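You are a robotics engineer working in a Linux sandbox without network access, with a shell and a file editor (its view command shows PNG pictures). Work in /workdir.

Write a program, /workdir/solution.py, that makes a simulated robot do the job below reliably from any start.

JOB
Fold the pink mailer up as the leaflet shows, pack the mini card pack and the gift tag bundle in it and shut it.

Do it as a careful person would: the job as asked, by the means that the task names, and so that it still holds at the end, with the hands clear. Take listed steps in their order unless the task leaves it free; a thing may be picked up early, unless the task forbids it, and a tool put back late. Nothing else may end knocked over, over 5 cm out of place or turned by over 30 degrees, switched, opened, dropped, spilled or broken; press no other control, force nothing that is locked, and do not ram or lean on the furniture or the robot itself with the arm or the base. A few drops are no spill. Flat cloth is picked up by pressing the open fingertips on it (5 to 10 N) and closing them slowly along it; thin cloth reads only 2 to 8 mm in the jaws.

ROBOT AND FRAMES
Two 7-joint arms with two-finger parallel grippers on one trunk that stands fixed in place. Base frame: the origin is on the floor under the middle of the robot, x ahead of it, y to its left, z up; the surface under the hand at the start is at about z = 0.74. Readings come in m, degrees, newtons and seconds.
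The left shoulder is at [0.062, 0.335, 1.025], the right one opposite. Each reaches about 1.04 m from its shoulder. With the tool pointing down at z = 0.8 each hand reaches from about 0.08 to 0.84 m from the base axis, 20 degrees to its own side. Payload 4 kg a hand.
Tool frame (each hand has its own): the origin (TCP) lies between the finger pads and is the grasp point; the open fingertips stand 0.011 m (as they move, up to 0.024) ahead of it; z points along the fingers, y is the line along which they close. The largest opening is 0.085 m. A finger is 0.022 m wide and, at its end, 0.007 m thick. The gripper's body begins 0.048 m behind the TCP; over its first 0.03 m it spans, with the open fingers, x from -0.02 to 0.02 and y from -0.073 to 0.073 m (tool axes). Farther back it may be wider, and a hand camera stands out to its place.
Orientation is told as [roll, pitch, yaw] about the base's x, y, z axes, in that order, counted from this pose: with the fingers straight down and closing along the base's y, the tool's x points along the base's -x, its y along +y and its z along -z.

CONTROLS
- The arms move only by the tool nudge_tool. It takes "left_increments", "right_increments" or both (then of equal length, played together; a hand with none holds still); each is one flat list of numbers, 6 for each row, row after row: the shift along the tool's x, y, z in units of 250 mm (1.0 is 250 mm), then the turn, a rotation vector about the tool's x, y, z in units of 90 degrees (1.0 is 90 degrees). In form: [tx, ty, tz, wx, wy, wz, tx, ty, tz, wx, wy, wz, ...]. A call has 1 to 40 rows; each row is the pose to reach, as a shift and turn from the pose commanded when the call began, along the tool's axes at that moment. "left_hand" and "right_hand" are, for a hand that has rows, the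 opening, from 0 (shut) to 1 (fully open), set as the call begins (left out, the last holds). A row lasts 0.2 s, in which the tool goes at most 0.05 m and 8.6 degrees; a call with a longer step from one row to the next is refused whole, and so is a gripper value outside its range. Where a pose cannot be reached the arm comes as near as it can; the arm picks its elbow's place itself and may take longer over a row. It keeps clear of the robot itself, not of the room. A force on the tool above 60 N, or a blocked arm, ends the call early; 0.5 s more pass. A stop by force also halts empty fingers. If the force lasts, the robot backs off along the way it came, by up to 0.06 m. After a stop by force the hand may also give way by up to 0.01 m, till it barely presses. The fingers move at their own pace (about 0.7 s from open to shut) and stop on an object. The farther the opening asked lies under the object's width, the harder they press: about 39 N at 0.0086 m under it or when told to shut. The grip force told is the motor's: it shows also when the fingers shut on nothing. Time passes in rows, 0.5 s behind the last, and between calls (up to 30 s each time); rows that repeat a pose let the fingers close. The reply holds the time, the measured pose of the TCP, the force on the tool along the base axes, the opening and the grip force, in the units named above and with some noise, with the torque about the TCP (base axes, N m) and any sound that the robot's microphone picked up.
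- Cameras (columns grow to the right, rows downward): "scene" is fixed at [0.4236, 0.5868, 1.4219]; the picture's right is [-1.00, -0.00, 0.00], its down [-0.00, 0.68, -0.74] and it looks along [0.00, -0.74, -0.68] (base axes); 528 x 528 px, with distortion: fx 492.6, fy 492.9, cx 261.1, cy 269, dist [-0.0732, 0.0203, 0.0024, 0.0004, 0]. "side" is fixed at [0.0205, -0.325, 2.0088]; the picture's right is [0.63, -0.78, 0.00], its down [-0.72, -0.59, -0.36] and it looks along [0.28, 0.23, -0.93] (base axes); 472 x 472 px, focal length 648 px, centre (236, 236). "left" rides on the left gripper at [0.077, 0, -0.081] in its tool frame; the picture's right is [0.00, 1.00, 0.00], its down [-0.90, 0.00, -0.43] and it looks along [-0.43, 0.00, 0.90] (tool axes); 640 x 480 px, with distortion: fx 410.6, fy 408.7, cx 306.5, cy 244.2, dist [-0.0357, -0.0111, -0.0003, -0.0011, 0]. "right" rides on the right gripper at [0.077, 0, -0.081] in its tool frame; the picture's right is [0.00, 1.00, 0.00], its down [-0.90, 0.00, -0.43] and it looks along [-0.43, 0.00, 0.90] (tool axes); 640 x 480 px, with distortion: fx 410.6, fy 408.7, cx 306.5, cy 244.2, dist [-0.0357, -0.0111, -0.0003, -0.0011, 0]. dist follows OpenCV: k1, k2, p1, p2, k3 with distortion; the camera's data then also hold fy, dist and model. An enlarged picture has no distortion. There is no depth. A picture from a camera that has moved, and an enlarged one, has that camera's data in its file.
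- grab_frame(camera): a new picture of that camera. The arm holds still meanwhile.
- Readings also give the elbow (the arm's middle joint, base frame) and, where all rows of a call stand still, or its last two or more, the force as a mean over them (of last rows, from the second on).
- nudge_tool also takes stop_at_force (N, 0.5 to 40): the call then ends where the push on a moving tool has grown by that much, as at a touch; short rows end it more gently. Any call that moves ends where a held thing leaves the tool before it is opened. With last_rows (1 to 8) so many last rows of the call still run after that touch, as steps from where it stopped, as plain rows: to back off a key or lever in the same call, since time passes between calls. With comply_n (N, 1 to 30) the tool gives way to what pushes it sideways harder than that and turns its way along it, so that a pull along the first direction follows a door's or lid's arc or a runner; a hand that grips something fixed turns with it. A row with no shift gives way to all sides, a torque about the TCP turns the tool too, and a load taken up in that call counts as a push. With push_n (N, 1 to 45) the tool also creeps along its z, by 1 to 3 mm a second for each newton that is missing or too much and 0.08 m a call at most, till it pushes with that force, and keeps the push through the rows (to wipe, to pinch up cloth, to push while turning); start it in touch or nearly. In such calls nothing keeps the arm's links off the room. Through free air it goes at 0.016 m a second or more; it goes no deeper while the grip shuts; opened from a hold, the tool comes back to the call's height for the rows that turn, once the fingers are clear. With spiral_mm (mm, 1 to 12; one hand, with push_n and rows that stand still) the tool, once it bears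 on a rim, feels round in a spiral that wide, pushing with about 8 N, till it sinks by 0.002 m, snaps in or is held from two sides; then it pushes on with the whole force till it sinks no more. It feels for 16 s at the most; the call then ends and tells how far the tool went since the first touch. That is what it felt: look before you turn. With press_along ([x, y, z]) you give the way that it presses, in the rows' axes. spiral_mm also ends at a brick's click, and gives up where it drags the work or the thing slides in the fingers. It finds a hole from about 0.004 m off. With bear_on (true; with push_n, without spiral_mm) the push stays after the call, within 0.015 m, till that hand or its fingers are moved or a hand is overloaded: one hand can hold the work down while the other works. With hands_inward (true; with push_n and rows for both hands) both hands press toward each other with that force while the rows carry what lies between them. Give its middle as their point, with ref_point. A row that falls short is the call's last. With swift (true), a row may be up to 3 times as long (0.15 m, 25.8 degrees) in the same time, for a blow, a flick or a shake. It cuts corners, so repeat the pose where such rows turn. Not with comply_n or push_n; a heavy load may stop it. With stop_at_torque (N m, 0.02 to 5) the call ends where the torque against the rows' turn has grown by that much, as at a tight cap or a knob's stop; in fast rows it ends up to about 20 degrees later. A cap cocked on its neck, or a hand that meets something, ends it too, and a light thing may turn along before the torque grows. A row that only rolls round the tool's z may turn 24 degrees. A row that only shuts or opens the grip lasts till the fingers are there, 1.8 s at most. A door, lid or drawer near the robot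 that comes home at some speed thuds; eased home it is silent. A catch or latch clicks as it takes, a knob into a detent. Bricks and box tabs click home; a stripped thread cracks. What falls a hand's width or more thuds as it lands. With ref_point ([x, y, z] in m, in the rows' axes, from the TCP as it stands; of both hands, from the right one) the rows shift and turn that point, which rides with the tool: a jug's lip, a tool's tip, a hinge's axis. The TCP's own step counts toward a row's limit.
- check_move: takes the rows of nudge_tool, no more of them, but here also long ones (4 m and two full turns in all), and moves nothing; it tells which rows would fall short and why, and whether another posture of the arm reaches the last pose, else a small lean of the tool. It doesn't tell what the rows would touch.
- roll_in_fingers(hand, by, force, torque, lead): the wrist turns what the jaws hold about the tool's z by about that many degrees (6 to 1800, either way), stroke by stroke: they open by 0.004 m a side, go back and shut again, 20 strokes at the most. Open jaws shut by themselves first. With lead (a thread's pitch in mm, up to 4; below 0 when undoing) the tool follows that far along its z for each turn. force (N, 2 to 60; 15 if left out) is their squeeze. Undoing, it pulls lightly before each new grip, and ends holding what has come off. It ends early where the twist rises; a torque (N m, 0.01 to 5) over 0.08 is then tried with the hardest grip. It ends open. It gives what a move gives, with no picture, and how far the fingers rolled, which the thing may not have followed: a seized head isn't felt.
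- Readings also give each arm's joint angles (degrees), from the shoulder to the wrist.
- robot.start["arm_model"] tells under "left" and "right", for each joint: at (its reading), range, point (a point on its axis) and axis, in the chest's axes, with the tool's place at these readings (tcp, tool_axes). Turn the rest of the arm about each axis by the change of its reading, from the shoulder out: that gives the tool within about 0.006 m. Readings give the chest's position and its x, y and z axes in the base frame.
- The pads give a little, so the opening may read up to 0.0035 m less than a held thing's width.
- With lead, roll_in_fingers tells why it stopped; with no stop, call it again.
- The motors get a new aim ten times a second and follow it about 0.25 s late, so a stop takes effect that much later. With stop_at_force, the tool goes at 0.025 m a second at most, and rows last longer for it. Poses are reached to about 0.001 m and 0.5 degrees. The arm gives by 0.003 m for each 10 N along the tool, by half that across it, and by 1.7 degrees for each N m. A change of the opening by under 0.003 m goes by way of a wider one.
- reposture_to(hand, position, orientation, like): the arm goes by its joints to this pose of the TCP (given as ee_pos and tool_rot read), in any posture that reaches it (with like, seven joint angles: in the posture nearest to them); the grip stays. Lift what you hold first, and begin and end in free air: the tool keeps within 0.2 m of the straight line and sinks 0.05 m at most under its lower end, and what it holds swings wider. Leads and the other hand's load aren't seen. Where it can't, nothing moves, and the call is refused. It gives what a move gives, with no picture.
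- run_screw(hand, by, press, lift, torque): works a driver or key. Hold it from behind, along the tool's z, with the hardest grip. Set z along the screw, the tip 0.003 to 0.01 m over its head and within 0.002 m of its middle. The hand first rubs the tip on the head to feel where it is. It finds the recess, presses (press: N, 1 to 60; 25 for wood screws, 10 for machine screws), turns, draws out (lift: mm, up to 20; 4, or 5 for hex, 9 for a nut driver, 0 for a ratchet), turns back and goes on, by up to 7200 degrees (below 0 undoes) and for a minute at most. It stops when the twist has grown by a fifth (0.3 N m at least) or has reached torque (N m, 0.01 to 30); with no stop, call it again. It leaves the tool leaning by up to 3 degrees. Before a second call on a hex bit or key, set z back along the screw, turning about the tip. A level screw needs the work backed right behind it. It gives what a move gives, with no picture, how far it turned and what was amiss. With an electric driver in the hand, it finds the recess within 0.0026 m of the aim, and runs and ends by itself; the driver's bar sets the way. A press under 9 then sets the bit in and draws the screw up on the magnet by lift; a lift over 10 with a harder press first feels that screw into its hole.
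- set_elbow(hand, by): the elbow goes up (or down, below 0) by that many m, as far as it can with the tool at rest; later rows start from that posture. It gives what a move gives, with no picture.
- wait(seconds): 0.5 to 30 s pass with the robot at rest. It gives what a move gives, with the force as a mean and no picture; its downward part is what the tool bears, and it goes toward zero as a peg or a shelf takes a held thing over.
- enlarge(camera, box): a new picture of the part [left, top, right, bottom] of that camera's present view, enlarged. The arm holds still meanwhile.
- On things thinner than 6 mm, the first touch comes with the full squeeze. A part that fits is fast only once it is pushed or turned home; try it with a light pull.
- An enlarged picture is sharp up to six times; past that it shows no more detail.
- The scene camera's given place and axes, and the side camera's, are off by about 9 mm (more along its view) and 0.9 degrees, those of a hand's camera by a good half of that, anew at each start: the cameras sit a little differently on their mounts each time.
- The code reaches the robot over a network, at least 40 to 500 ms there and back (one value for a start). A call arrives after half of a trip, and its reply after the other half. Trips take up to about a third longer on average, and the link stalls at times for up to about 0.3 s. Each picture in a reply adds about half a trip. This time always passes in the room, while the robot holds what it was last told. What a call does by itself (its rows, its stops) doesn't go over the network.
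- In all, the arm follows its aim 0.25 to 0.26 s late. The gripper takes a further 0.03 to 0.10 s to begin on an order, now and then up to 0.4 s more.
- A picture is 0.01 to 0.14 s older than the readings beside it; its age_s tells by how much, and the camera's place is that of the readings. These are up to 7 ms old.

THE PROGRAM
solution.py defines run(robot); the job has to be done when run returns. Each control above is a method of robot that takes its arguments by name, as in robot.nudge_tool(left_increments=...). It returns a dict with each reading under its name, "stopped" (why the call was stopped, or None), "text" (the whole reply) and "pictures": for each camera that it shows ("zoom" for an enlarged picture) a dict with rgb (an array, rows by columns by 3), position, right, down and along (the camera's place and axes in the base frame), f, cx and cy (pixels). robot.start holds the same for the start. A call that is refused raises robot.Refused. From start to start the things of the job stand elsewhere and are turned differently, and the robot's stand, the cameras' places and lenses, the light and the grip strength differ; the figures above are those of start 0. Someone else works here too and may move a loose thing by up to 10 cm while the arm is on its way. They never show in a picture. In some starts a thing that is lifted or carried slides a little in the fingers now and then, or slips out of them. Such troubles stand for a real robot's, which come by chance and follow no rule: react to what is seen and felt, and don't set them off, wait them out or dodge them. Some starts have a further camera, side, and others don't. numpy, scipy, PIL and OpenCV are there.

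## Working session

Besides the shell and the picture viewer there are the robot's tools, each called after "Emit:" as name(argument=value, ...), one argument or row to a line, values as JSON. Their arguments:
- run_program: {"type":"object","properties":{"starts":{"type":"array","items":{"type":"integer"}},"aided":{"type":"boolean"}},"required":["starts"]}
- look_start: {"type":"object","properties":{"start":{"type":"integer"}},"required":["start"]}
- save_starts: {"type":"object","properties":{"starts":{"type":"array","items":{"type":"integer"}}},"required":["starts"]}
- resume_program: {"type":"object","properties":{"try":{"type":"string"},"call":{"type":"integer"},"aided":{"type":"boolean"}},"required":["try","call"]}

Start 0 reads:
clock: 0.0
left_ee_pos: [0.54, 0.059, 1.064]
left_tool_rot: [0.0, 0.0, 0.0]
left_ft_force: [-0.3, 0.2, 0.7]
left_torque: [0.02, -0.04, -0.02]
left_gripper_width: 0.0854
left_finger_force: 0.2
left_joint angles: [18.3, 36.4, -24.5, 54.8, 14.2, 91.3, 141.9]
left_elbow: [0.2995, 0.2571, 1.3663]
right_ee_pos: [0.4582, -0.2928, 1.0466]
right_tool_rot: [0.0, 0.0, 0.0]
right_ft_force: [1.0, -0.2, -0.8]
right_torque: [0.02, -0.04, -0.02]
right_gripper_width: 0.085
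right_finger_force: 0.0
right_joint angles: [-44.0, 36.5, -85.4, 89.9, 36.5, 87.4, 137.7]
right_elbow: [0.2287, -0.5084, 1.3668]
chest position: [0.0, 0.0001, 1.025]
chest axes: [[1.0, 0.0004, 0.0], [-0.0004, 1.0, 0.0], [0.0, 0.0, 1.0]]
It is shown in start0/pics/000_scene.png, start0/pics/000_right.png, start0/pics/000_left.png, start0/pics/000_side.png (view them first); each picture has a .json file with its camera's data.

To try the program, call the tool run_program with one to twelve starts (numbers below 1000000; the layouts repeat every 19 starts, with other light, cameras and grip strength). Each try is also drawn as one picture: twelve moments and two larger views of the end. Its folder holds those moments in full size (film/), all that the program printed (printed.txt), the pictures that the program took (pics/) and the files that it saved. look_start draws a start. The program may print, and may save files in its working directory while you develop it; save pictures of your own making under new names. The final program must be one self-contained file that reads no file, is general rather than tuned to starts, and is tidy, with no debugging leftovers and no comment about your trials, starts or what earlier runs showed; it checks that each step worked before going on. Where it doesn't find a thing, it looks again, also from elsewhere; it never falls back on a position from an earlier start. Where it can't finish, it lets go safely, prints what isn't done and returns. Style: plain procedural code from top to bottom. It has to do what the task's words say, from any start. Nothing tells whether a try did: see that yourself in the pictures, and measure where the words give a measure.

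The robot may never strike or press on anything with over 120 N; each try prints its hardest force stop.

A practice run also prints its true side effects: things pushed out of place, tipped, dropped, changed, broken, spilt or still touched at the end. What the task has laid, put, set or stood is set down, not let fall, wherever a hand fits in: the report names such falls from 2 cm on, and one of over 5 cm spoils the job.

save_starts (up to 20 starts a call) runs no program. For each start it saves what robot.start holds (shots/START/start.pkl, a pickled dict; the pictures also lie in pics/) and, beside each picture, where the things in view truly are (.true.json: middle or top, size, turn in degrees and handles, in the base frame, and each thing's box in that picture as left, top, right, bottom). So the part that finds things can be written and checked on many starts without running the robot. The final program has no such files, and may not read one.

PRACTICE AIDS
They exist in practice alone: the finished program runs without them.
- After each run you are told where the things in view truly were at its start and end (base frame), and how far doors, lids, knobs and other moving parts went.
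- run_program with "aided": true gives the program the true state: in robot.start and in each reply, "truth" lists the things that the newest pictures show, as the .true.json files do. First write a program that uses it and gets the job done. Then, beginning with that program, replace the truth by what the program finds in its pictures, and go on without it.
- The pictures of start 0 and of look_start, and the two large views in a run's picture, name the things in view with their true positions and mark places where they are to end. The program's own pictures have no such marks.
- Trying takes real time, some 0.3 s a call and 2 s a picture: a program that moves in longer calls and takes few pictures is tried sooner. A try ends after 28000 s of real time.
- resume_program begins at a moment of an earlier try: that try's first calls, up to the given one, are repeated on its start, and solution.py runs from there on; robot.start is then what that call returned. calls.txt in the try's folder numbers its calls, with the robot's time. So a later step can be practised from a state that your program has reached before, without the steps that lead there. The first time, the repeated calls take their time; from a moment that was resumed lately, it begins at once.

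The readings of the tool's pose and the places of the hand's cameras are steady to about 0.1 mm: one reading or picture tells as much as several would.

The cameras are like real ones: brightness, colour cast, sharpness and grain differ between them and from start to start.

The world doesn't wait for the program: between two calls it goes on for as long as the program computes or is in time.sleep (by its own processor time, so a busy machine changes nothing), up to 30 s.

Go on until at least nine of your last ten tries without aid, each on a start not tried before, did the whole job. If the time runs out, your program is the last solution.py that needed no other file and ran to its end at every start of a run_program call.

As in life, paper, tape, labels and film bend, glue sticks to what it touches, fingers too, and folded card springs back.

```bash
cd /workdir; ls -laR . | head -50; cat start0/pics/*.json; nproc; free -g; python3 -c "import cv2, scipy, numpy; print(cv2.__version__, scipy.__version__, numpy.__version__)"; pip list 2>/dev/null
```

```text
.:
total 16
drwxr-xr-x  4 agent agent 4096 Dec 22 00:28 .
drwxr-xr-x 22 root  root  4096 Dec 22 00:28 ..
drwxr-xr-x  2 agent agent 4096 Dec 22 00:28 pics
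drwxr-xr-x  3 agent agent 4096 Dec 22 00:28 start0

./pics:
total 8
drwxr-xr-x 2 agent agent 4096 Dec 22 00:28 .
drwxr-xr-x 4 agent agent 4096 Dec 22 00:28 ..

./start0:
total 12
drwxr-xr-x 3 agent agent 4096 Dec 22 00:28 .
drwxr-xr-x 4 agent agent 4096 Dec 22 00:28 ..
drwxr-xr-x 2 agent agent 4096 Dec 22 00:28 pics

./start0/pics:
total 1412
drwxr-xr-x 2 agent agent   4096 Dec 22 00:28 .
drwxr-xr-x 3 agent agent   4096 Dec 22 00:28 ..
-rw-r--r-- 1 agent agent    275 Jan  1  1970 000_left.json
-rw-r--r-- 1 agent agent 359906 Jan  1  1970 000_left.png
-rw-r--r-- 1 agent agent    276 Jan  1  1970 000_right.json
-rw-r--r-- 1 agent agent 348486 Jan  1  1970 000_right.png
-rw-r--r-- 1 agent agent    274 Jan  1  1970 000_scene.json
-rw-r--r-- 1 agent agent 378772 Jan  1  1970 000_scene.png
-rw-r--r-- 1 agent agent    198 Jan  1  1970 000_side.json
-rw-r--r-- 1 agent agent 324532 Jan  1  1970 000_side.png
{"position": [0.4633, 0.0583, 1.145], "right": [-0.0007, 1.0, -0.0006], "down": [0.9024, 0.0008, 0.431], "along": [0.431, -0.0003, -0.9024], "f": 410.6, "cx": 306.5, "cy": 244.2, "fy": 408.7, "dist": [-0.0357, -0.0111, -0.0003, -0.0011, 0], "model": "radial", "age_s": 0.038}{"position": [0.38, -0.2918, 1.1297], "right": [-0.0004, 1.0, -0.0003], "down": [0.9022, 0.0005, 0.4315], "along": [0.4315, -0.0001, -0.9022], "f": 410.6, "cx": 306.5, "cy": 244.2, "fy": 408.7, "dist": [-0.0357, -0.0111, -0.0003, -0.0011, 0], "model": "radial", "age_s": 0.03}{"position": [0.4236, 0.5868, 1.4219], "right": [-1.0, -0.0019, 0.0], "down": [-0.0013, 0.6751, -0.7377], "along": [0.0014, -0.7377, -0.6751], "f": 492.6, "cx": 261.1, "cy": 269.0, "fy": 492.9, "dist": [-0.0732, 0.0203, 0.0024, 0.0004, 0], "model": "radial", "age_s": 0.024}{"position": [0.0205, -0.325, 2.0088], "right": [0.6318, -0.7751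, 0.0], "down": [-0.7237, -0.5898, -0.3584], "along": [0.2778, 0.2264, -0.9336], "f": 648.4, "cx": 236.0, "cy": 236.0, "age_s": 0.046}2
               total        used        free      shared  buff/cache   available
Mem:               3           0           3           0           0           3
Swap:              0           0           0
4.12.0 1.16.1 2.3.5
```

View /workdir/start0/pics/000_scene.png

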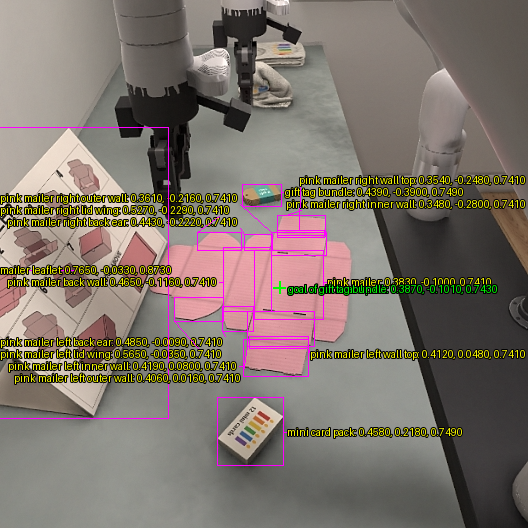

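View /workdir/start0/pics/000_right.png

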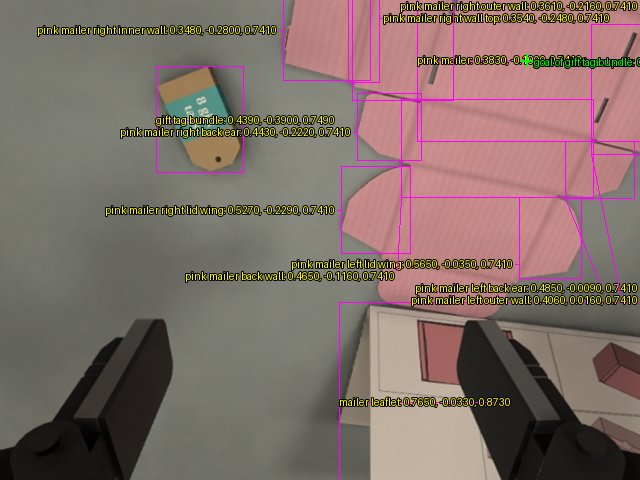

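View /workdir/start0/pics/000_left.png

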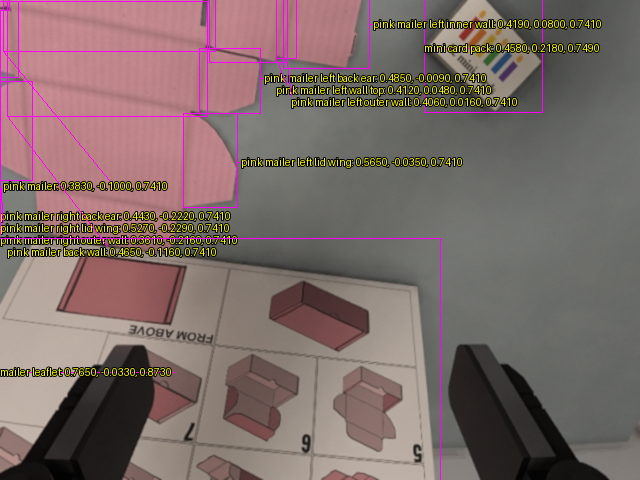

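View /workdir/start0/pics/000_side.png

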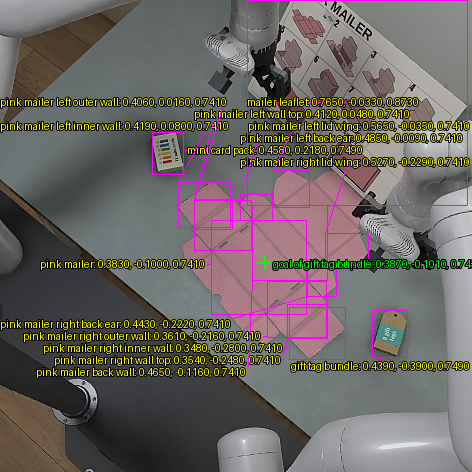

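Emit:
save_starts(
  starts=[0,1,2,3,4,5,6,7,8,9,10,11,12,13,14,15,16,17,18],
)

```text
shots/0: start.pkl, pics/000_scene.true.json, pics/000_right.true.json, pics/000_left.true.json, pics/000_side.true.json
shots/1: start.pkl, pics/000_scene.true.json, pics/000_right.true.json, pics/000_left.true.json, pics/000_side.true.json
shots/2: start.pkl, pics/000_scene.true.json, pics/000_right.true.json, pics/000_left.true.json, pics/000_side.true.json
shots/3: start.pkl, pics/000_scene.true.json, pics/000_right.true.json, pics/000_left.true.json, pics/000_side.true.json
shots/4: start.pkl, pics/000_scene.true.json, pics/000_right.true.json, pics/000_left.true.json, pics/000_side.true.json
shots/5: start.pkl, pics/000_scene.true.json, pics/000_right.true.json, pics/000_left.true.json, pics/000_side.true.json
shots/6: start.pkl, pics/000_scene.true.json, pics/000_right.true.json, pics/000_left.true.json, pics/000_side.true.json
shots/7: start.pkl, pics/000_scene.true.json, pics/000_right.true.json, pics/000_left.true.json, pics/000_side.true.json
shots/8: start.pkl, pics/000_scene.true.json, pics/000_right.true.json, pics/000_left.true.json, pics/000_side.true.json
shots/9: start.pkl, pics/000_scene.true.json, pics/000_right.true.json, pics/000_left.true.json, pics/000_side.true.json
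shots/10: start.pkl, pics/000_scene.true.json, pics/000_right.true.json, pics/000_left.true.json, pics/000_side.true.json
shots/11: start.pkl, pics/000_scene.true.json, pics/000_right.true.json, pics/000_left.true.json, pics/000_side.true.json
shots/12: start.pkl, pics/000_scene.true.json, pics/000_right.true.json, pics/000_left.true.json, pics/000_side.true.json
shots/13: start.pkl, pics/000_scene.true.json, pics/000_right.true.json, pics/000_left.true.json, pics/000_side.true.json
shots/14: start.pkl, pics/000_scene.true.json, pics/000_right.true.json, pics/000_left.true.json, pics/000_side.true.json
shots/15: start.pkl, pics/000_scene.true.json, pics/000_right.true.json, pics/000_left.true.json, pics/000_side.true.json
shots/16: start.pkl, pics/000_scene.true.json, pics/000_right.true.json, pics/000_left.true.json, pics/000_side.true.json
shots/17: start.pkl, pics/000_scene.true.json, pics/000_right.true.json, pics/000_left.true.json, pics/000_side.true.json
shots/18: start.pkl, pics/000_scene.true.json, pics/000_right.true.json, pics/000_left.true.json, pics/000_side.true.json
```

```bash
cd /workdir; ls shots/0 shots/0/pics; cat shots/0/pics/000_scene.true.json; echo; python3 -c "
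import pickle
d=pickle.load(open('shots/0/start.pkl','rb'))
for k,v in d.items():
    if k=='pictures':
        for c,p in v.items():
            print(c,{a:(b.shape if a=='rgb' else b) for a,b in p.items()})
    else: print(k,':',v)
"
```

```text
shots/0:
pics
start.pkl

shots/0/pics:
000_left.json
000_left.png
000_left.true.json
000_right.json
000_right.png
000_right.true.json
000_scene.json
000_scene.png
000_scene.true.json
000_side.json
000_side.png
000_side.true.json
{"time_s": 0.0, "things": [{"name": "pink mailer", "centre": [0.383, -0.1, 0.741], "size": [0.176, 0.108, 0.003], "yaw": -101.0, "tilt": 0, "foot_top_z": [0.74, 0.743], "box": [254, 250, 323, 319]}, {"name": "mini card pack", "centre": [0.458, 0.218, 0.749], "size": [0.086, 0.055, 0.018], "yaw": 52.0, "tilt": 0, "foot_top_z": [0.74, 0.758], "box": [217, 397, 283, 465]}, {"name": "pink mailer inside", "top": [0.387, -0.101, 0.743], "size": [0.132, 0.081], "yaw": -101.0}, {"name": "gift tag bundle", "centre": [0.439, -0.39, 0.749], "size": [0.084, 0.048, 0.018], "yaw": 19.0, "tilt": 0, "foot_top_z": [0.74, 0.758], "box": [242, 184, 281, 206]}, {"name": "pink mailer right back ear", "centre": [0.443, -0.222, 0.741], "handles": [[0.436, -0.24, 0.741]], "moves": "turns", "axis": [-0.98, 0.19, 0.0], "pivot": [0.45, -0.199, 0.741], "now": 0.0, "shut_open": [90.0, 0.0], "box": [244, 234, 272, 250]}, {"name": "pink mailer right lid wing", "centre": [0.527, -0.229, 0.741], "handles": [[0.534, -0.251, 0.741]], "moves": "turns", "axis": [-0.98, 0.19, 0.0], "pivot": [0.529, -0.207, 0.741], "now": 0.0, "shut_open": [90.0, 0.0], "box": [197, 232, 241, 250]}, {"name": "pink mailer right inner wall", "centre": [0.348, -0.28, 0.741], "handles": [[0.344, -0.3, 0.741]], "moves": "turns", "axis": [-0.98, 0.19, 0.0], "pivot":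 [0.354, -0.251, 0.741], "now": 0.0, "shut_open": [90.0, 0.0], "box": [277, 215, 325, 235]}, {"name": "pink mailer right wall top", "centre": [0.354, -0.248, 0.741], "moves": "turns", "axis": [-0.98, 0.19, 0.0], "pivot": [0.355, -0.244, 0.741], "now": 0.0, "shut_open": [90.0, 0.0], "box": [277, 230, 324, 237]}, {"name": "pink mailer right outer wall", "centre": [0.361, -0.216, 0.741], "moves": "turns", "axis": [-0.98, 0.19, 0.0], "pivot": [0.366, -0.187, 0.741], "now": -0.0, "shut_open": [90.0, 0.0], "box": [271, 232, 326, 255]}, {"name": "pink mailer left back ear", "centre": [0.485, -0.009, 0.741], "handles": [[0.485, 0.01, 0.741]], "moves": "turns", "axis": [0.98, -0.19, 0.0], "pivot": [0.482, -0.033, 0.741], "now": 0.0, "shut_open": [90.0, 0.0], "box": [222, 306, 253, 331]}, {"name": "pink mailer left lid wing", "centre": [0.565, -0.035, 0.741], "handles": [[0.58, -0.017, 0.741]], "moves": "turns", "axis": [0.98, -0.19, 0.0], "pivot": [0.559, -0.056, 0.741], "now": 0.0, "shut_open": [90.0, 0.0], "box": [174, 297, 223, 321]}, {"name": "mailer leaflet", "centre": [0.765, -0.033, 0.873], "size": [0.42, 0.193, 0.265], "yaw": -98.0, "tilt": 0, "foot_top_z": [0.74, 1.005], "box": [-15, 127, 168, 418]}, {"name": "pink mailer left inner wall", "centre": [0.419, 0.08, 0.741], "handles": [[0.423, 0.101, 0.741]], "moves": "turns", "axis": [0.98, -0.19, 0.0], "pivot": [0.413, 0.051, 0.741], "now": 0.0, "shut_open": [90.0, 0.0], "box": [243, 339, 308, 376]}, {"name": "pink mailer left wall top", "centre": [0.412, 0.048, 0.741], "moves": "turns", "axis": [0.98, -0.19, 0.0], "pivot": [0.412, 0.045, 0.741], "now": 0.0, "shut_open": [90.0, 0.0], "box": [249, 336, 308, 348]}, {"name": "pink mailer left outer wall", "centre": [0.406, 0.016, 0.741], "moves": "turns", "axis": [0.98, -0.19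, 0.0], "pivot": [0.4, -0.013, 0.741], "now": -0.0, "shut_open": [90.0, 0.0], "box": [247, 311, 314, 346]}, {"name": "pink mailer back wall", "centre": [0.465, -0.116, 0.741], "moves": "turns", "axis": [-0.19, -0.98, 0.0], "pivot": [0.436, -0.11, 0.741], "now": -0.0, "shut_open": [90.0, 0.0], "box": [223, 247, 271, 311]}]}
stopped : None
text : clock: 0.0
left_ee_pos: [0.54, 0.059, 1.064]
left_tool_rot: [0.0, 0.0, 0.0]
left_ft_force: [-0.3, 0.2, 0.7]
left_torque: [0.02, -0.04, -0.02]
left_gripper_width: 0.0854
left_finger_force: 0.2
left_joint angles: [18.3, 36.4, -24.5, 54.8, 14.2, 91.3, 141.9]
left_elbow: [0.2995, 0.2571, 1.3663]
right_ee_pos: [0.4582, -0.2928, 1.0466]
right_tool_rot: [0.0, 0.0, 0.0]
right_ft_force: [1.0, -0.2, -0.8]
right_torque: [0.02, -0.04, -0.02]
right_gripper_width: 0.085
right_finger_force: 0.0
right_joint angles: [-44.0, 36.5, -85.4, 89.9, 36.5, 87.4, 137.7]
right_elbow: [0.2287, -0.5084, 1.3668]
chest position: [0.0, 0.0001, 1.025]
chest axes: [[1.0, 0.0004, 0.0], [-0.0004, 1.0, 0.0], [0.0, 0.0, 1.0]]
clock : 0.0
left_ee_pos : [0.54, 0.059, 1.064]
left_tool_rot : [0.0, 0.0, 0.0]
left_ft_force : [-0.3, 0.2, 0.7]
left_torque : [0.02, -0.04, -0.02]
left_gripper_width : 0.0854
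left_finger_force : 0.2
left_joint angles : [18.3, 36.4, -24.5, 54.8, 14.2, 91.3, 141.9]
left_elbow : [0.2995, 0.2571, 1.3663]
right_ee_pos : [0.4582, -0.2928, 1.0466]
right_tool_rot : [0.0, 0.0, 0.0]
right_ft_force : [1.0, -0.2, -0.8]
right_torque : [0.02, -0.04, -0.02]
right_gripper_width : 0.085
right_finger_force : 0.0
right_joint angles : [-44.0, 36.5, -85.4, 89.9, 36.5, 87.4, 137.7]
right_elbow : [0.2287, -0.5084, 1.3668]
chest position : [0.0, 0.0001, 1.025]
chest axes : [[1.0, 0.0004, 0.0], [-0.0004, 1.0, 0.0], [0.0, 0.0, 1.0]]
scene {'position': array([0.4236, 0.5868, 1.4219]), 'right': array([-1.    , -0.0019,  0.    ]), 'down': array([-0.0013,  0.6751, -0.7377]), 'along': array([ 0.0014, -0.7377, -0.6751]), 'f': 492.6, 'cx': 261.1, 'cy': 269.0, 'fy': 492.9, 'dist': array([-0.0732,  0.0203,  0.0024,  0.0004,  0.    ]), 'model': 'radial', 'age_s': 0.024, 'rgb': (528, 528, 3)}
right {'position': array([ 0.38  , -0.2918,  1.1297]), 'right': array([-4.e-04,  1.e+00, -3.e-04]), 'down': array([9.022e-01, 5.000e-04, 4.315e-01]), 'along': array([ 4.315e-01, -1.000e-04, -9.022e-01]), 'f': 410.6, 'cx': 306.5, 'cy': 244.2, 'fy': 408.7, 'dist': array([-0.0357, -0.0111, -0.0003, -0.0011,  0.    ]), 'model': 'radial', 'age_s': 0.03, 'rgb': (480, 640, 3)}
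left {'position': array([0.4633, 0.0583, 1.145 ]), 'right': array([-7.e-04,  1.e+00, -6.e-04]), 'down': array([9.024e-01, 8.000e-04, 4.310e-01]), 'along': array([ 4.310e-01, -3.000e-04, -9.024e-01]), 'f': 410.6, 'cx': 306.5, 'cy': 244.2, 'fy': 408.7, 'dist': array([-0.0357, -0.0111, -0.0003, -0.0011,  0.    ]), 'model': 'radial', 'age_s': 0.038, 'rgb': (480, 640, 3)}
side {'position': array([ 0.0205, -0.325 ,  2.0088]), 'right': array([ 0.6318, -0.7751,  0.    ]), 'down': array([-0.7237, -0.5898, -0.3584]), 'along': array([ 0.2778,  0.2264, -0.9336]), 'f': 648.4, 'cx': 236.0, 'cy': 236.0, 'age_s': 0.046, 'rgb': (472, 472, 3)}
arm_model : {'left': {'at': [18.3, 36.41, -24.49, 54.83, 14.25, 91.26, 141.86], 'range': [[-175.0, 175.0], [-126.0, 126.0], [-175.0, 175.0], [2.0, 145.0], [-175.0, 175.0], [-117.0, 117.0], [-175.0, 175.0]], 'point': [[0.06, 0.33, -0.1284], [0.0617, 0.3351, 0.0], [0.1823, 0.3019, 0.1693], [0.297, 0.2579, 0.3402], [0.4571, 0.1244, 0.3463], [0.5403, 0.0589, 0.3487], [0.5402, 0.0588, 0.1812]], 'axis': [[0.0, 0.0, -1.0], [0.314, 0.9494, 0.0], [0.5636, -0.1864, 0.8048], [0.6025, 0.7592, -0.2461], [0.7866, -0.6171, 0.0219], [0.6173, 0.7868, 0.0], [0.0, 0.0, -1.0]], 'slides': [False, False, False, False, False, False, False], 'tcp': [0.5402, 0.0588, 0.0392], 'tool_axes': [[-1.0, -0.0004, 0.0], [-0.0004, 1.0, 0.0], [0.0, 0.0, -1.0]]}, 'right': {'at': [-43.96, 36.55, -85.43, 89.86, 36.47, 87.35, 137.71], 'range': [[-175.0, 175.0], [-126.0, 126.0], [-175.0, 175.0], [2.0, 145.0], [-175.0, 175.0], [-117.0, 117.0], [-175.0, 175.0]], 'point': [[0.06, -0.33, -0.1284], [0.0563, -0.3339, 0.0], [0.142, -0.4254, 0.169], [0.2289, -0.5085, 0.3418], [0.3796, -0.3645, 0.3361], [0.4578, -0.2932, 0.3313], [0.4578, -0.293, 0.1638]], 'axis': [[0.0, 0.0, 1.0], [0.6942, 0.7198,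 0.0], [-0.4286, 0.4134, -0.8034], [-0.5211, 0.6133, 0.5936], [-0.7391, -0.6721, 0.0455], [-0.6728, 0.7398, -0.0003], [-0.0008, -0.0003, 1.0]], 'slides': [False, False, False, False, False, False, False], 'tcp': [0.4579, -0.293, 0.0218], 'tool_axes': [[-1.0, 0.0002, -0.0008], [0.0002, 1.0, 0.0003], [0.0008, 0.0003, -1.0]]}}
```

```bash
cd /workdir; mkdir -p v; python3 -c "
import pickle, cv2, numpy as np
ims=[];ims2=[]
for s in range(19):
    d=pickle.load(open(f'shots/{s}/start.pkl','rb'))
    im=d['pictures']['scene']['rgb'][:,:,::-1].copy()
    cv2.putText(im,str(s),(10,30),0,1,(0,255,0),2)
    ims.append(cv2.resize(im,(400,400),interpolation=cv2.INTER_AREA))
    if 'side' in d['pictures']:
        im=d['pictures']['side']['rgb'][:,:,::-1].copy()
    else: im=np.zeros((400,400,3),np.uint8)
    cv2.putText(im,str(s),(10,30),0,1,(0,255,0),2)
    ims2.append(cv2.resize(im,(400,400),interpolation=cv2.INTER_AREA))
    print(s,d['left_ee_pos'],d['right_ee_pos'],d['left_tool_rot'],d['right_tool_rot'],d['chest position'],d['pictures']['scene']['position'],list(d['pictures']))
for n,I in (('a',ims),('b',ims2)):
    I.append(np.zeros_like(I[0]))
    cv2.imwrite(f'v/{n}.png',np.vstack([np.hstack(I[i*5:i*5+5]) for i in range(4)]))
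"
python3 - <<'E'
import json,glob
for s in range(19):
    th={}
    for f in glob.glob(f'/workdir/shots/{s}/pics/*.true.json'):
        for t in json.load(open(f))['things']: th[t['name']]=t
    print(s)
    for n,t in th.items():
        if 'size' in t: print('   ',n,t.get('centre',t.get('top')),t['size'],t['yaw'])
E
```

```text
0 [0.54, 0.059, 1.064] [0.4582, -0.2928, 1.0466] [0.0, 0.0, 0.0] [0.0, 0.0, 0.0] [0.0, 0.0001, 1.025] [0.4236 0.5868 1.4219] ['scene', 'right', 'left', 'side']
1 [0.4818, 0.4512, 1.051] [0.3752, 0.0247, 1.0431] [0.0, -0.1, 0.0] [0.0, 0.0, 0.0] [0.0002, -0.0002, 1.0248] [0.6673 0.7675 1.5738] ['scene', 'right', 'left', 'side']
2 [0.4508, 0.3032, 1.0377] [0.4472, -0.1071, 1.0605] [0.0, 0.0, 0.0] [0.1, -0.1, 0.0] [0.0, -0.0001, 1.0248] [0.1582 1.2925 1.9736] ['scene', 'right', 'left', 'side']
3 [0.5347, 0.0968, 1.0099] [0.4892, -0.2374, 1.0696] [0.0, 0.0, 0.0] [0.0, -0.1, 0.0] [-0.0001, -0.0, 1.0247] [0.1666 1.0265 1.6476] ['scene', 'right', 'left', 'side']
4 [0.4444, 0.1179, 1.0794] [0.4813, -0.2524, 1.0051] [0.0, 0.0, 0.0] [0.0, 0.0, 0.0] [0.0, 0.0001, 1.0247] [0.2564 0.6864 1.3468] ['scene', 'right', 'left', 'side']
5 [0.4346, 0.1505, 1.0655] [0.4228, -0.1809, 1.0701] [0.0, 0.0, 0.0] [0.1, -0.1, 0.0] [0.0, -0.0001, 1.0247] [ 0.1937 -0.6743  1.445 ] ['scene', 'right', 'left', 'side']
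6 [0.4839, 0.2472, 0.9927] [0.5016, -0.2089, 1.0343] [0.0, 0.0, 0.0] [0.0, 0.0, 0.0] [0.0001, -0.0002, 1.0248] [ 0.7737 -0.4651  1.6156] ['scene', 'right', 'left', 'side']
7 [0.455, 0.0662, 1.0836] [0.435, -0.3266, 1.0758] [0.0, 0.0, 0.0] [0.0, -0.1, 0.0] [-0.0001, -0.0002, 1.0248] [-0.3119  0.3438  1.7551] ['scene', 'right', 'left', 'side']
8 [0.4924, 0.2299, 1.0172] [0.4948, -0.2251, 1.0296] [0.0, 0.0, 0.0] [0.0, -0.1, 0.0] [-0.0001, -0.0, 1.0247] [0.8058 0.4453 1.5835] ['scene', 'right', 'left', 'side']
9 [0.4668, 0.2783, 1.0677] [0.4941, -0.2268, 1.052] [0.0, -0.1, 0.1] [0.0, -0.1, 0.0] [-0.0, 0.0001, 1.0248] [ 0.1973 -1.1135  1.5469] ['scene', 'right', 'left', 'side']
10 [0.4517, 0.4349, 1.0291] [0.4559, -0.0603, 1.0161] [0.0, 0.0, 0.0] [0.0, 0.0, 0.0] [0.0001, 0.0001, 1.0248] [-0.1321 -0.3126  1.4105] ['scene', 'right', 'left', 'side']
11 [0.4752, 0.264, 1.0364] [0.4461, -0.1111, 1.0355] [0.0, 0.0, 0.0] [0.1, 0.0, 0.0] [-0.0, -0.0002, 1.0249] [0.9195 0.4185 1.592 ] ['scene', 'right', 'left', 'side']
12 [0.4222, 0.1815, 1.0754] [0.5094, -0.1891, 1.0483] [0.0, 0.0, 0.0] [0.0, 0.0, 0.0] [-0.0001, -0.0001, 1.0247] [-0.0409 -1.3845  1.7627] ['scene', 'right', 'left', 'side']
13 [0.5356, 0.4033, 1.0139] [0.4405, -0.1317, 1.0582] [0.0, -0.1, 0.0] [0.1, -0.1, 0.0] [-0.0, -0.0, 1.0248] [-0.1321  1.0344  1.5245] ['scene', 'right', 'left', 'side']
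14 [0.5112, 0.324, 1.0497] [0.5326, -0.1084, 0.9777] [0.0, 0.0, 0.0] [0.0, 0.0, 0.0] [-0.0001, -0.0002, 1.0247] [0.1979 0.6694 1.4417] ['scene', 'right', 'left', 'side']
15 [0.5252, 0.3426, 0.9877] [0.5259, -0.1372, 0.9779] [0.0, 0.0, 0.0] [0.0, 0.0, 0.0] [-0.0002, -0.0, 1.0249] [ 0.8063 -0.3482  1.6655] ['scene', 'right', 'left', 'side']
16 [0.4967, 0.2207, 1.0653] [0.4293, -0.1644, 1.0731] [0.0, 0.0, 0.1] [0.0, 0.0, 0.0] [-0.0001, -0.0003, 1.0248] [ 0.0819 -0.9665  1.6108] ['scene', 'right', 'left', 'side']
17 [0.4655, 0.2804, 1.0495] [0.4466, -0.1094, 1.0623] [0.0, 0.0, 0.0] [0.0, 0.0, 0.0] [-0.0, -0.0, 1.0249] [ 0.3243 -0.7908  1.3902] ['scene', 'right', 'left', 'side']
18 [0.5223, 0.3822, 1.0512] [0.5292, -0.124, 0.9915] [0.0, 0.0, 0.0] [0.0, 0.0, 0.0] [0.0001, -0.0001, 1.0249] [ 0.0189 -0.4235  1.5209] ['scene', 'right', 'left', 'side']
0
    pink mailer [0.383, -0.1, 0.741] [0.176, 0.108, 0.003] -101.0
    mini card pack [0.458, 0.218, 0.749] [0.086, 0.055, 0.018] 52.0
    pink mailer inside [0.387, -0.101, 0.743] [0.132, 0.081] -101.0
    gift tag bundle [0.439, -0.39, 0.749] [0.084, 0.048, 0.018] 19.0
    mailer leaflet [0.765, -0.033, 0.873] [0.42, 0.193, 0.265] -98.0
1
    pink mailer [0.524, 0.319, 0.741] [0.176, 0.108, 0.003] -173.0
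    mini card pack [0.457, 0.49, 0.749] [0.086, 0.055, 0.018] 171.0
    pink mailer inside [0.525, 0.315, 0.743] [0.132, 0.081] -173.0
    gift tag bundle [0.38, -0.281, 0.749] [0.084, 0.048, 0.018] 75.0
2
    pink mailer [0.487, 0.086, 0.741] [0.176, 0.108, 0.003] -74.0
    mini card pack [0.656, 0.43, 0.749] [0.086, 0.055, 0.018] 143.0
    pink mailer inside [0.491, 0.087, 0.743] [0.132, 0.081] -74.0
    gift tag bundle [0.491, -0.33, 0.749] [0.084, 0.048, 0.018] -11.0
3
    pink mailer [0.478, -0.097, 0.741] [0.176, 0.108, 0.003] -58.0
    mini card pack [0.358, 0.314, 0.749] [0.086, 0.055, 0.018] -133.0
    pink mailer inside [0.482, -0.095, 0.743] [0.132, 0.081] -58.0
    gift tag bundle [0.46, -0.333, 0.749] [0.084, 0.048, 0.018] -111.0
4
    pink mailer [0.426, -0.069, 0.741] [0.176, 0.108, 0.003] -92.0
    mini card pack [0.501, 0.256, 0.749] [0.086, 0.055, 0.018] -29.0
    pink mailer inside [0.43, -0.069, 0.743] [0.132, 0.081] -92.0
    gift tag bundle [0.458, -0.375, 0.749] [0.084, 0.048, 0.018] 75.0
5
    pink mailer [0.475, -0.041, 0.741] [0.176, 0.108, 0.003] -86.0
    mini card pack [0.557, 0.264, 0.749] [0.086, 0.055, 0.018] -24.0
    pink mailer inside [0.479, -0.041, 0.743] [0.132, 0.081] -86.0
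    gift tag bundle [0.515, -0.371, 0.749] [0.084, 0.048, 0.018] 172.0
6
    pink mailer [0.567, 0.046, 0.741] [0.176, 0.108, 0.003] 148.0
    mini card pack [0.531, 0.316, 0.749] [0.086, 0.055, 0.018] -36.0
    pink mailer inside [0.565, 0.042, 0.743] [0.132, 0.081] 148.0
    gift tag bundle [0.65, -0.243, 0.749] [0.084, 0.048, 0.018] -145.0
7
    pink mailer [0.454, -0.117, 0.741] [0.176, 0.108, 0.003] 3.0
    mini card pack [0.352, 0.236, 0.749] [0.086, 0.055, 0.018] -10.0
    pink mailer inside [0.453, -0.113, 0.743] [0.132, 0.081] 3.0
    gift tag bundle [0.465, -0.33, 0.749] [0.084, 0.048, 0.018] 97.0
8
    pink mailer [0.487, 0.004, 0.741] [0.176, 0.108, 0.003] 133.0
    mini card pack [0.381, 0.27, 0.749] [0.086, 0.055, 0.018] 111.0
    pink mailer inside [0.484, 0.001, 0.743] [0.132, 0.081] 133.0
    gift tag bundle [0.418, -0.365, 0.749] [0.084, 0.048, 0.018] -138.0
9
    pink mailer [0.461, 0.029, 0.741] [0.176, 0.108, 0.003] 13.0
    mini card pack [0.355, 0.383, 0.749] [0.086, 0.055, 0.018] 106.0
    pink mailer inside [0.46, 0.033, 0.743] [0.132, 0.081] 13.0
    gift tag bundle [0.387, -0.393, 0.749] [0.084, 0.048, 0.018] 55.0
10
    pink mailer [0.324, 0.105, 0.741] [0.176, 0.108, 0.003] -96.0
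    mini card pack [0.433, 0.405, 0.749] [0.086, 0.055, 0.018] -173.0
    pink mailer inside [0.328, 0.105, 0.743] [0.132, 0.081] -96.0
    gift tag bundle [0.411, -0.187, 0.749] [0.084, 0.048, 0.018] 10.0
11
    pink mailer [0.505, 0.097, 0.741] [0.176, 0.108, 0.003] 149.0
    mini card pack [0.395, 0.356, 0.749] [0.086, 0.055, 0.018] 141.0
    pink mailer inside [0.503, 0.094, 0.743] [0.132, 0.081] 149.0
    gift tag bundle [0.436, -0.348, 0.749] [0.084, 0.048, 0.018] -179.0
12
    pink mailer [0.477, 0.078, 0.741] [0.176, 0.108, 0.003] -144.0
    mini card pack [0.354, 0.305, 0.749] [0.086, 0.055, 0.018] 1.0
    pink mailer inside [0.48, 0.075, 0.743] [0.132, 0.081] -144.0
    gift tag bundle [0.346, -0.356, 0.749] [0.084, 0.048, 0.018] -63.0
13
    pink mailer [0.479, 0.088, 0.741] [0.176, 0.108, 0.003] 160.0
    mini card pack [0.445, 0.397, 0.749] [0.086, 0.055, 0.018] 89.0
    pink mailer inside [0.478, 0.084, 0.743] [0.132, 0.081] 160.0
    gift tag bundle [0.32, -0.332, 0.749] [0.084, 0.048, 0.018] 44.0
14
    pink mailer [0.376, 0.062, 0.741] [0.176, 0.108, 0.003] -47.0
    mini card pack [0.318, 0.267, 0.749] [0.086, 0.055, 0.018] -64.0
    pink mailer inside [0.379, 0.064, 0.743] [0.132, 0.081] -47.0
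    gift tag bundle [0.291, -0.229, 0.749] [0.084, 0.048, 0.018] -22.0
    mailer leaflet [0.763, -0.067, 0.873] [0.42, 0.193, 0.265] -94.0
15
    pink mailer [0.472, 0.024, 0.741] [0.176, 0.108, 0.003] -123.0
    mini card pack [0.534, 0.474, 0.749] [0.086, 0.055, 0.018] -36.0
    pink mailer inside [0.475, 0.022, 0.743] [0.132, 0.081] -123.0
    gift tag bundle [0.512, -0.295, 0.749] [0.084, 0.048, 0.018] -110.0
16
    pink mailer [0.369, 0.012, 0.741] [0.176, 0.108, 0.003] -112.0
    mini card pack [0.339, 0.274, 0.749] [0.086, 0.055, 0.018] 179.0
    pink mailer inside [0.373, 0.01, 0.743] [0.132, 0.081] -112.0
    gift tag bundle [0.44, -0.302, 0.749] [0.084, 0.048, 0.018] 82.0
17
    pink mailer [0.441, 0.099, 0.741] [0.176, 0.108, 0.003] -145.0
    mini card pack [0.451, 0.423, 0.749] [0.086, 0.055, 0.018] -107.0
    pink mailer inside [0.443, 0.096, 0.743] [0.132, 0.081] -145.0
    gift tag bundle [0.373, -0.347, 0.749] [0.084, 0.048, 0.018] -68.0
18
    pink mailer [0.384, 0.065, 0.741] [0.176, 0.108, 0.003] -111.0
    mini card pack [0.426, 0.482, 0.749] [0.086, 0.055, 0.018] -18.0
    pink mailer inside [0.387, 0.064, 0.743] [0.132, 0.081] -111.0
    gift tag bundle [0.531, -0.264, 0.749] [0.084, 0.048, 0.018] -99.0
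```

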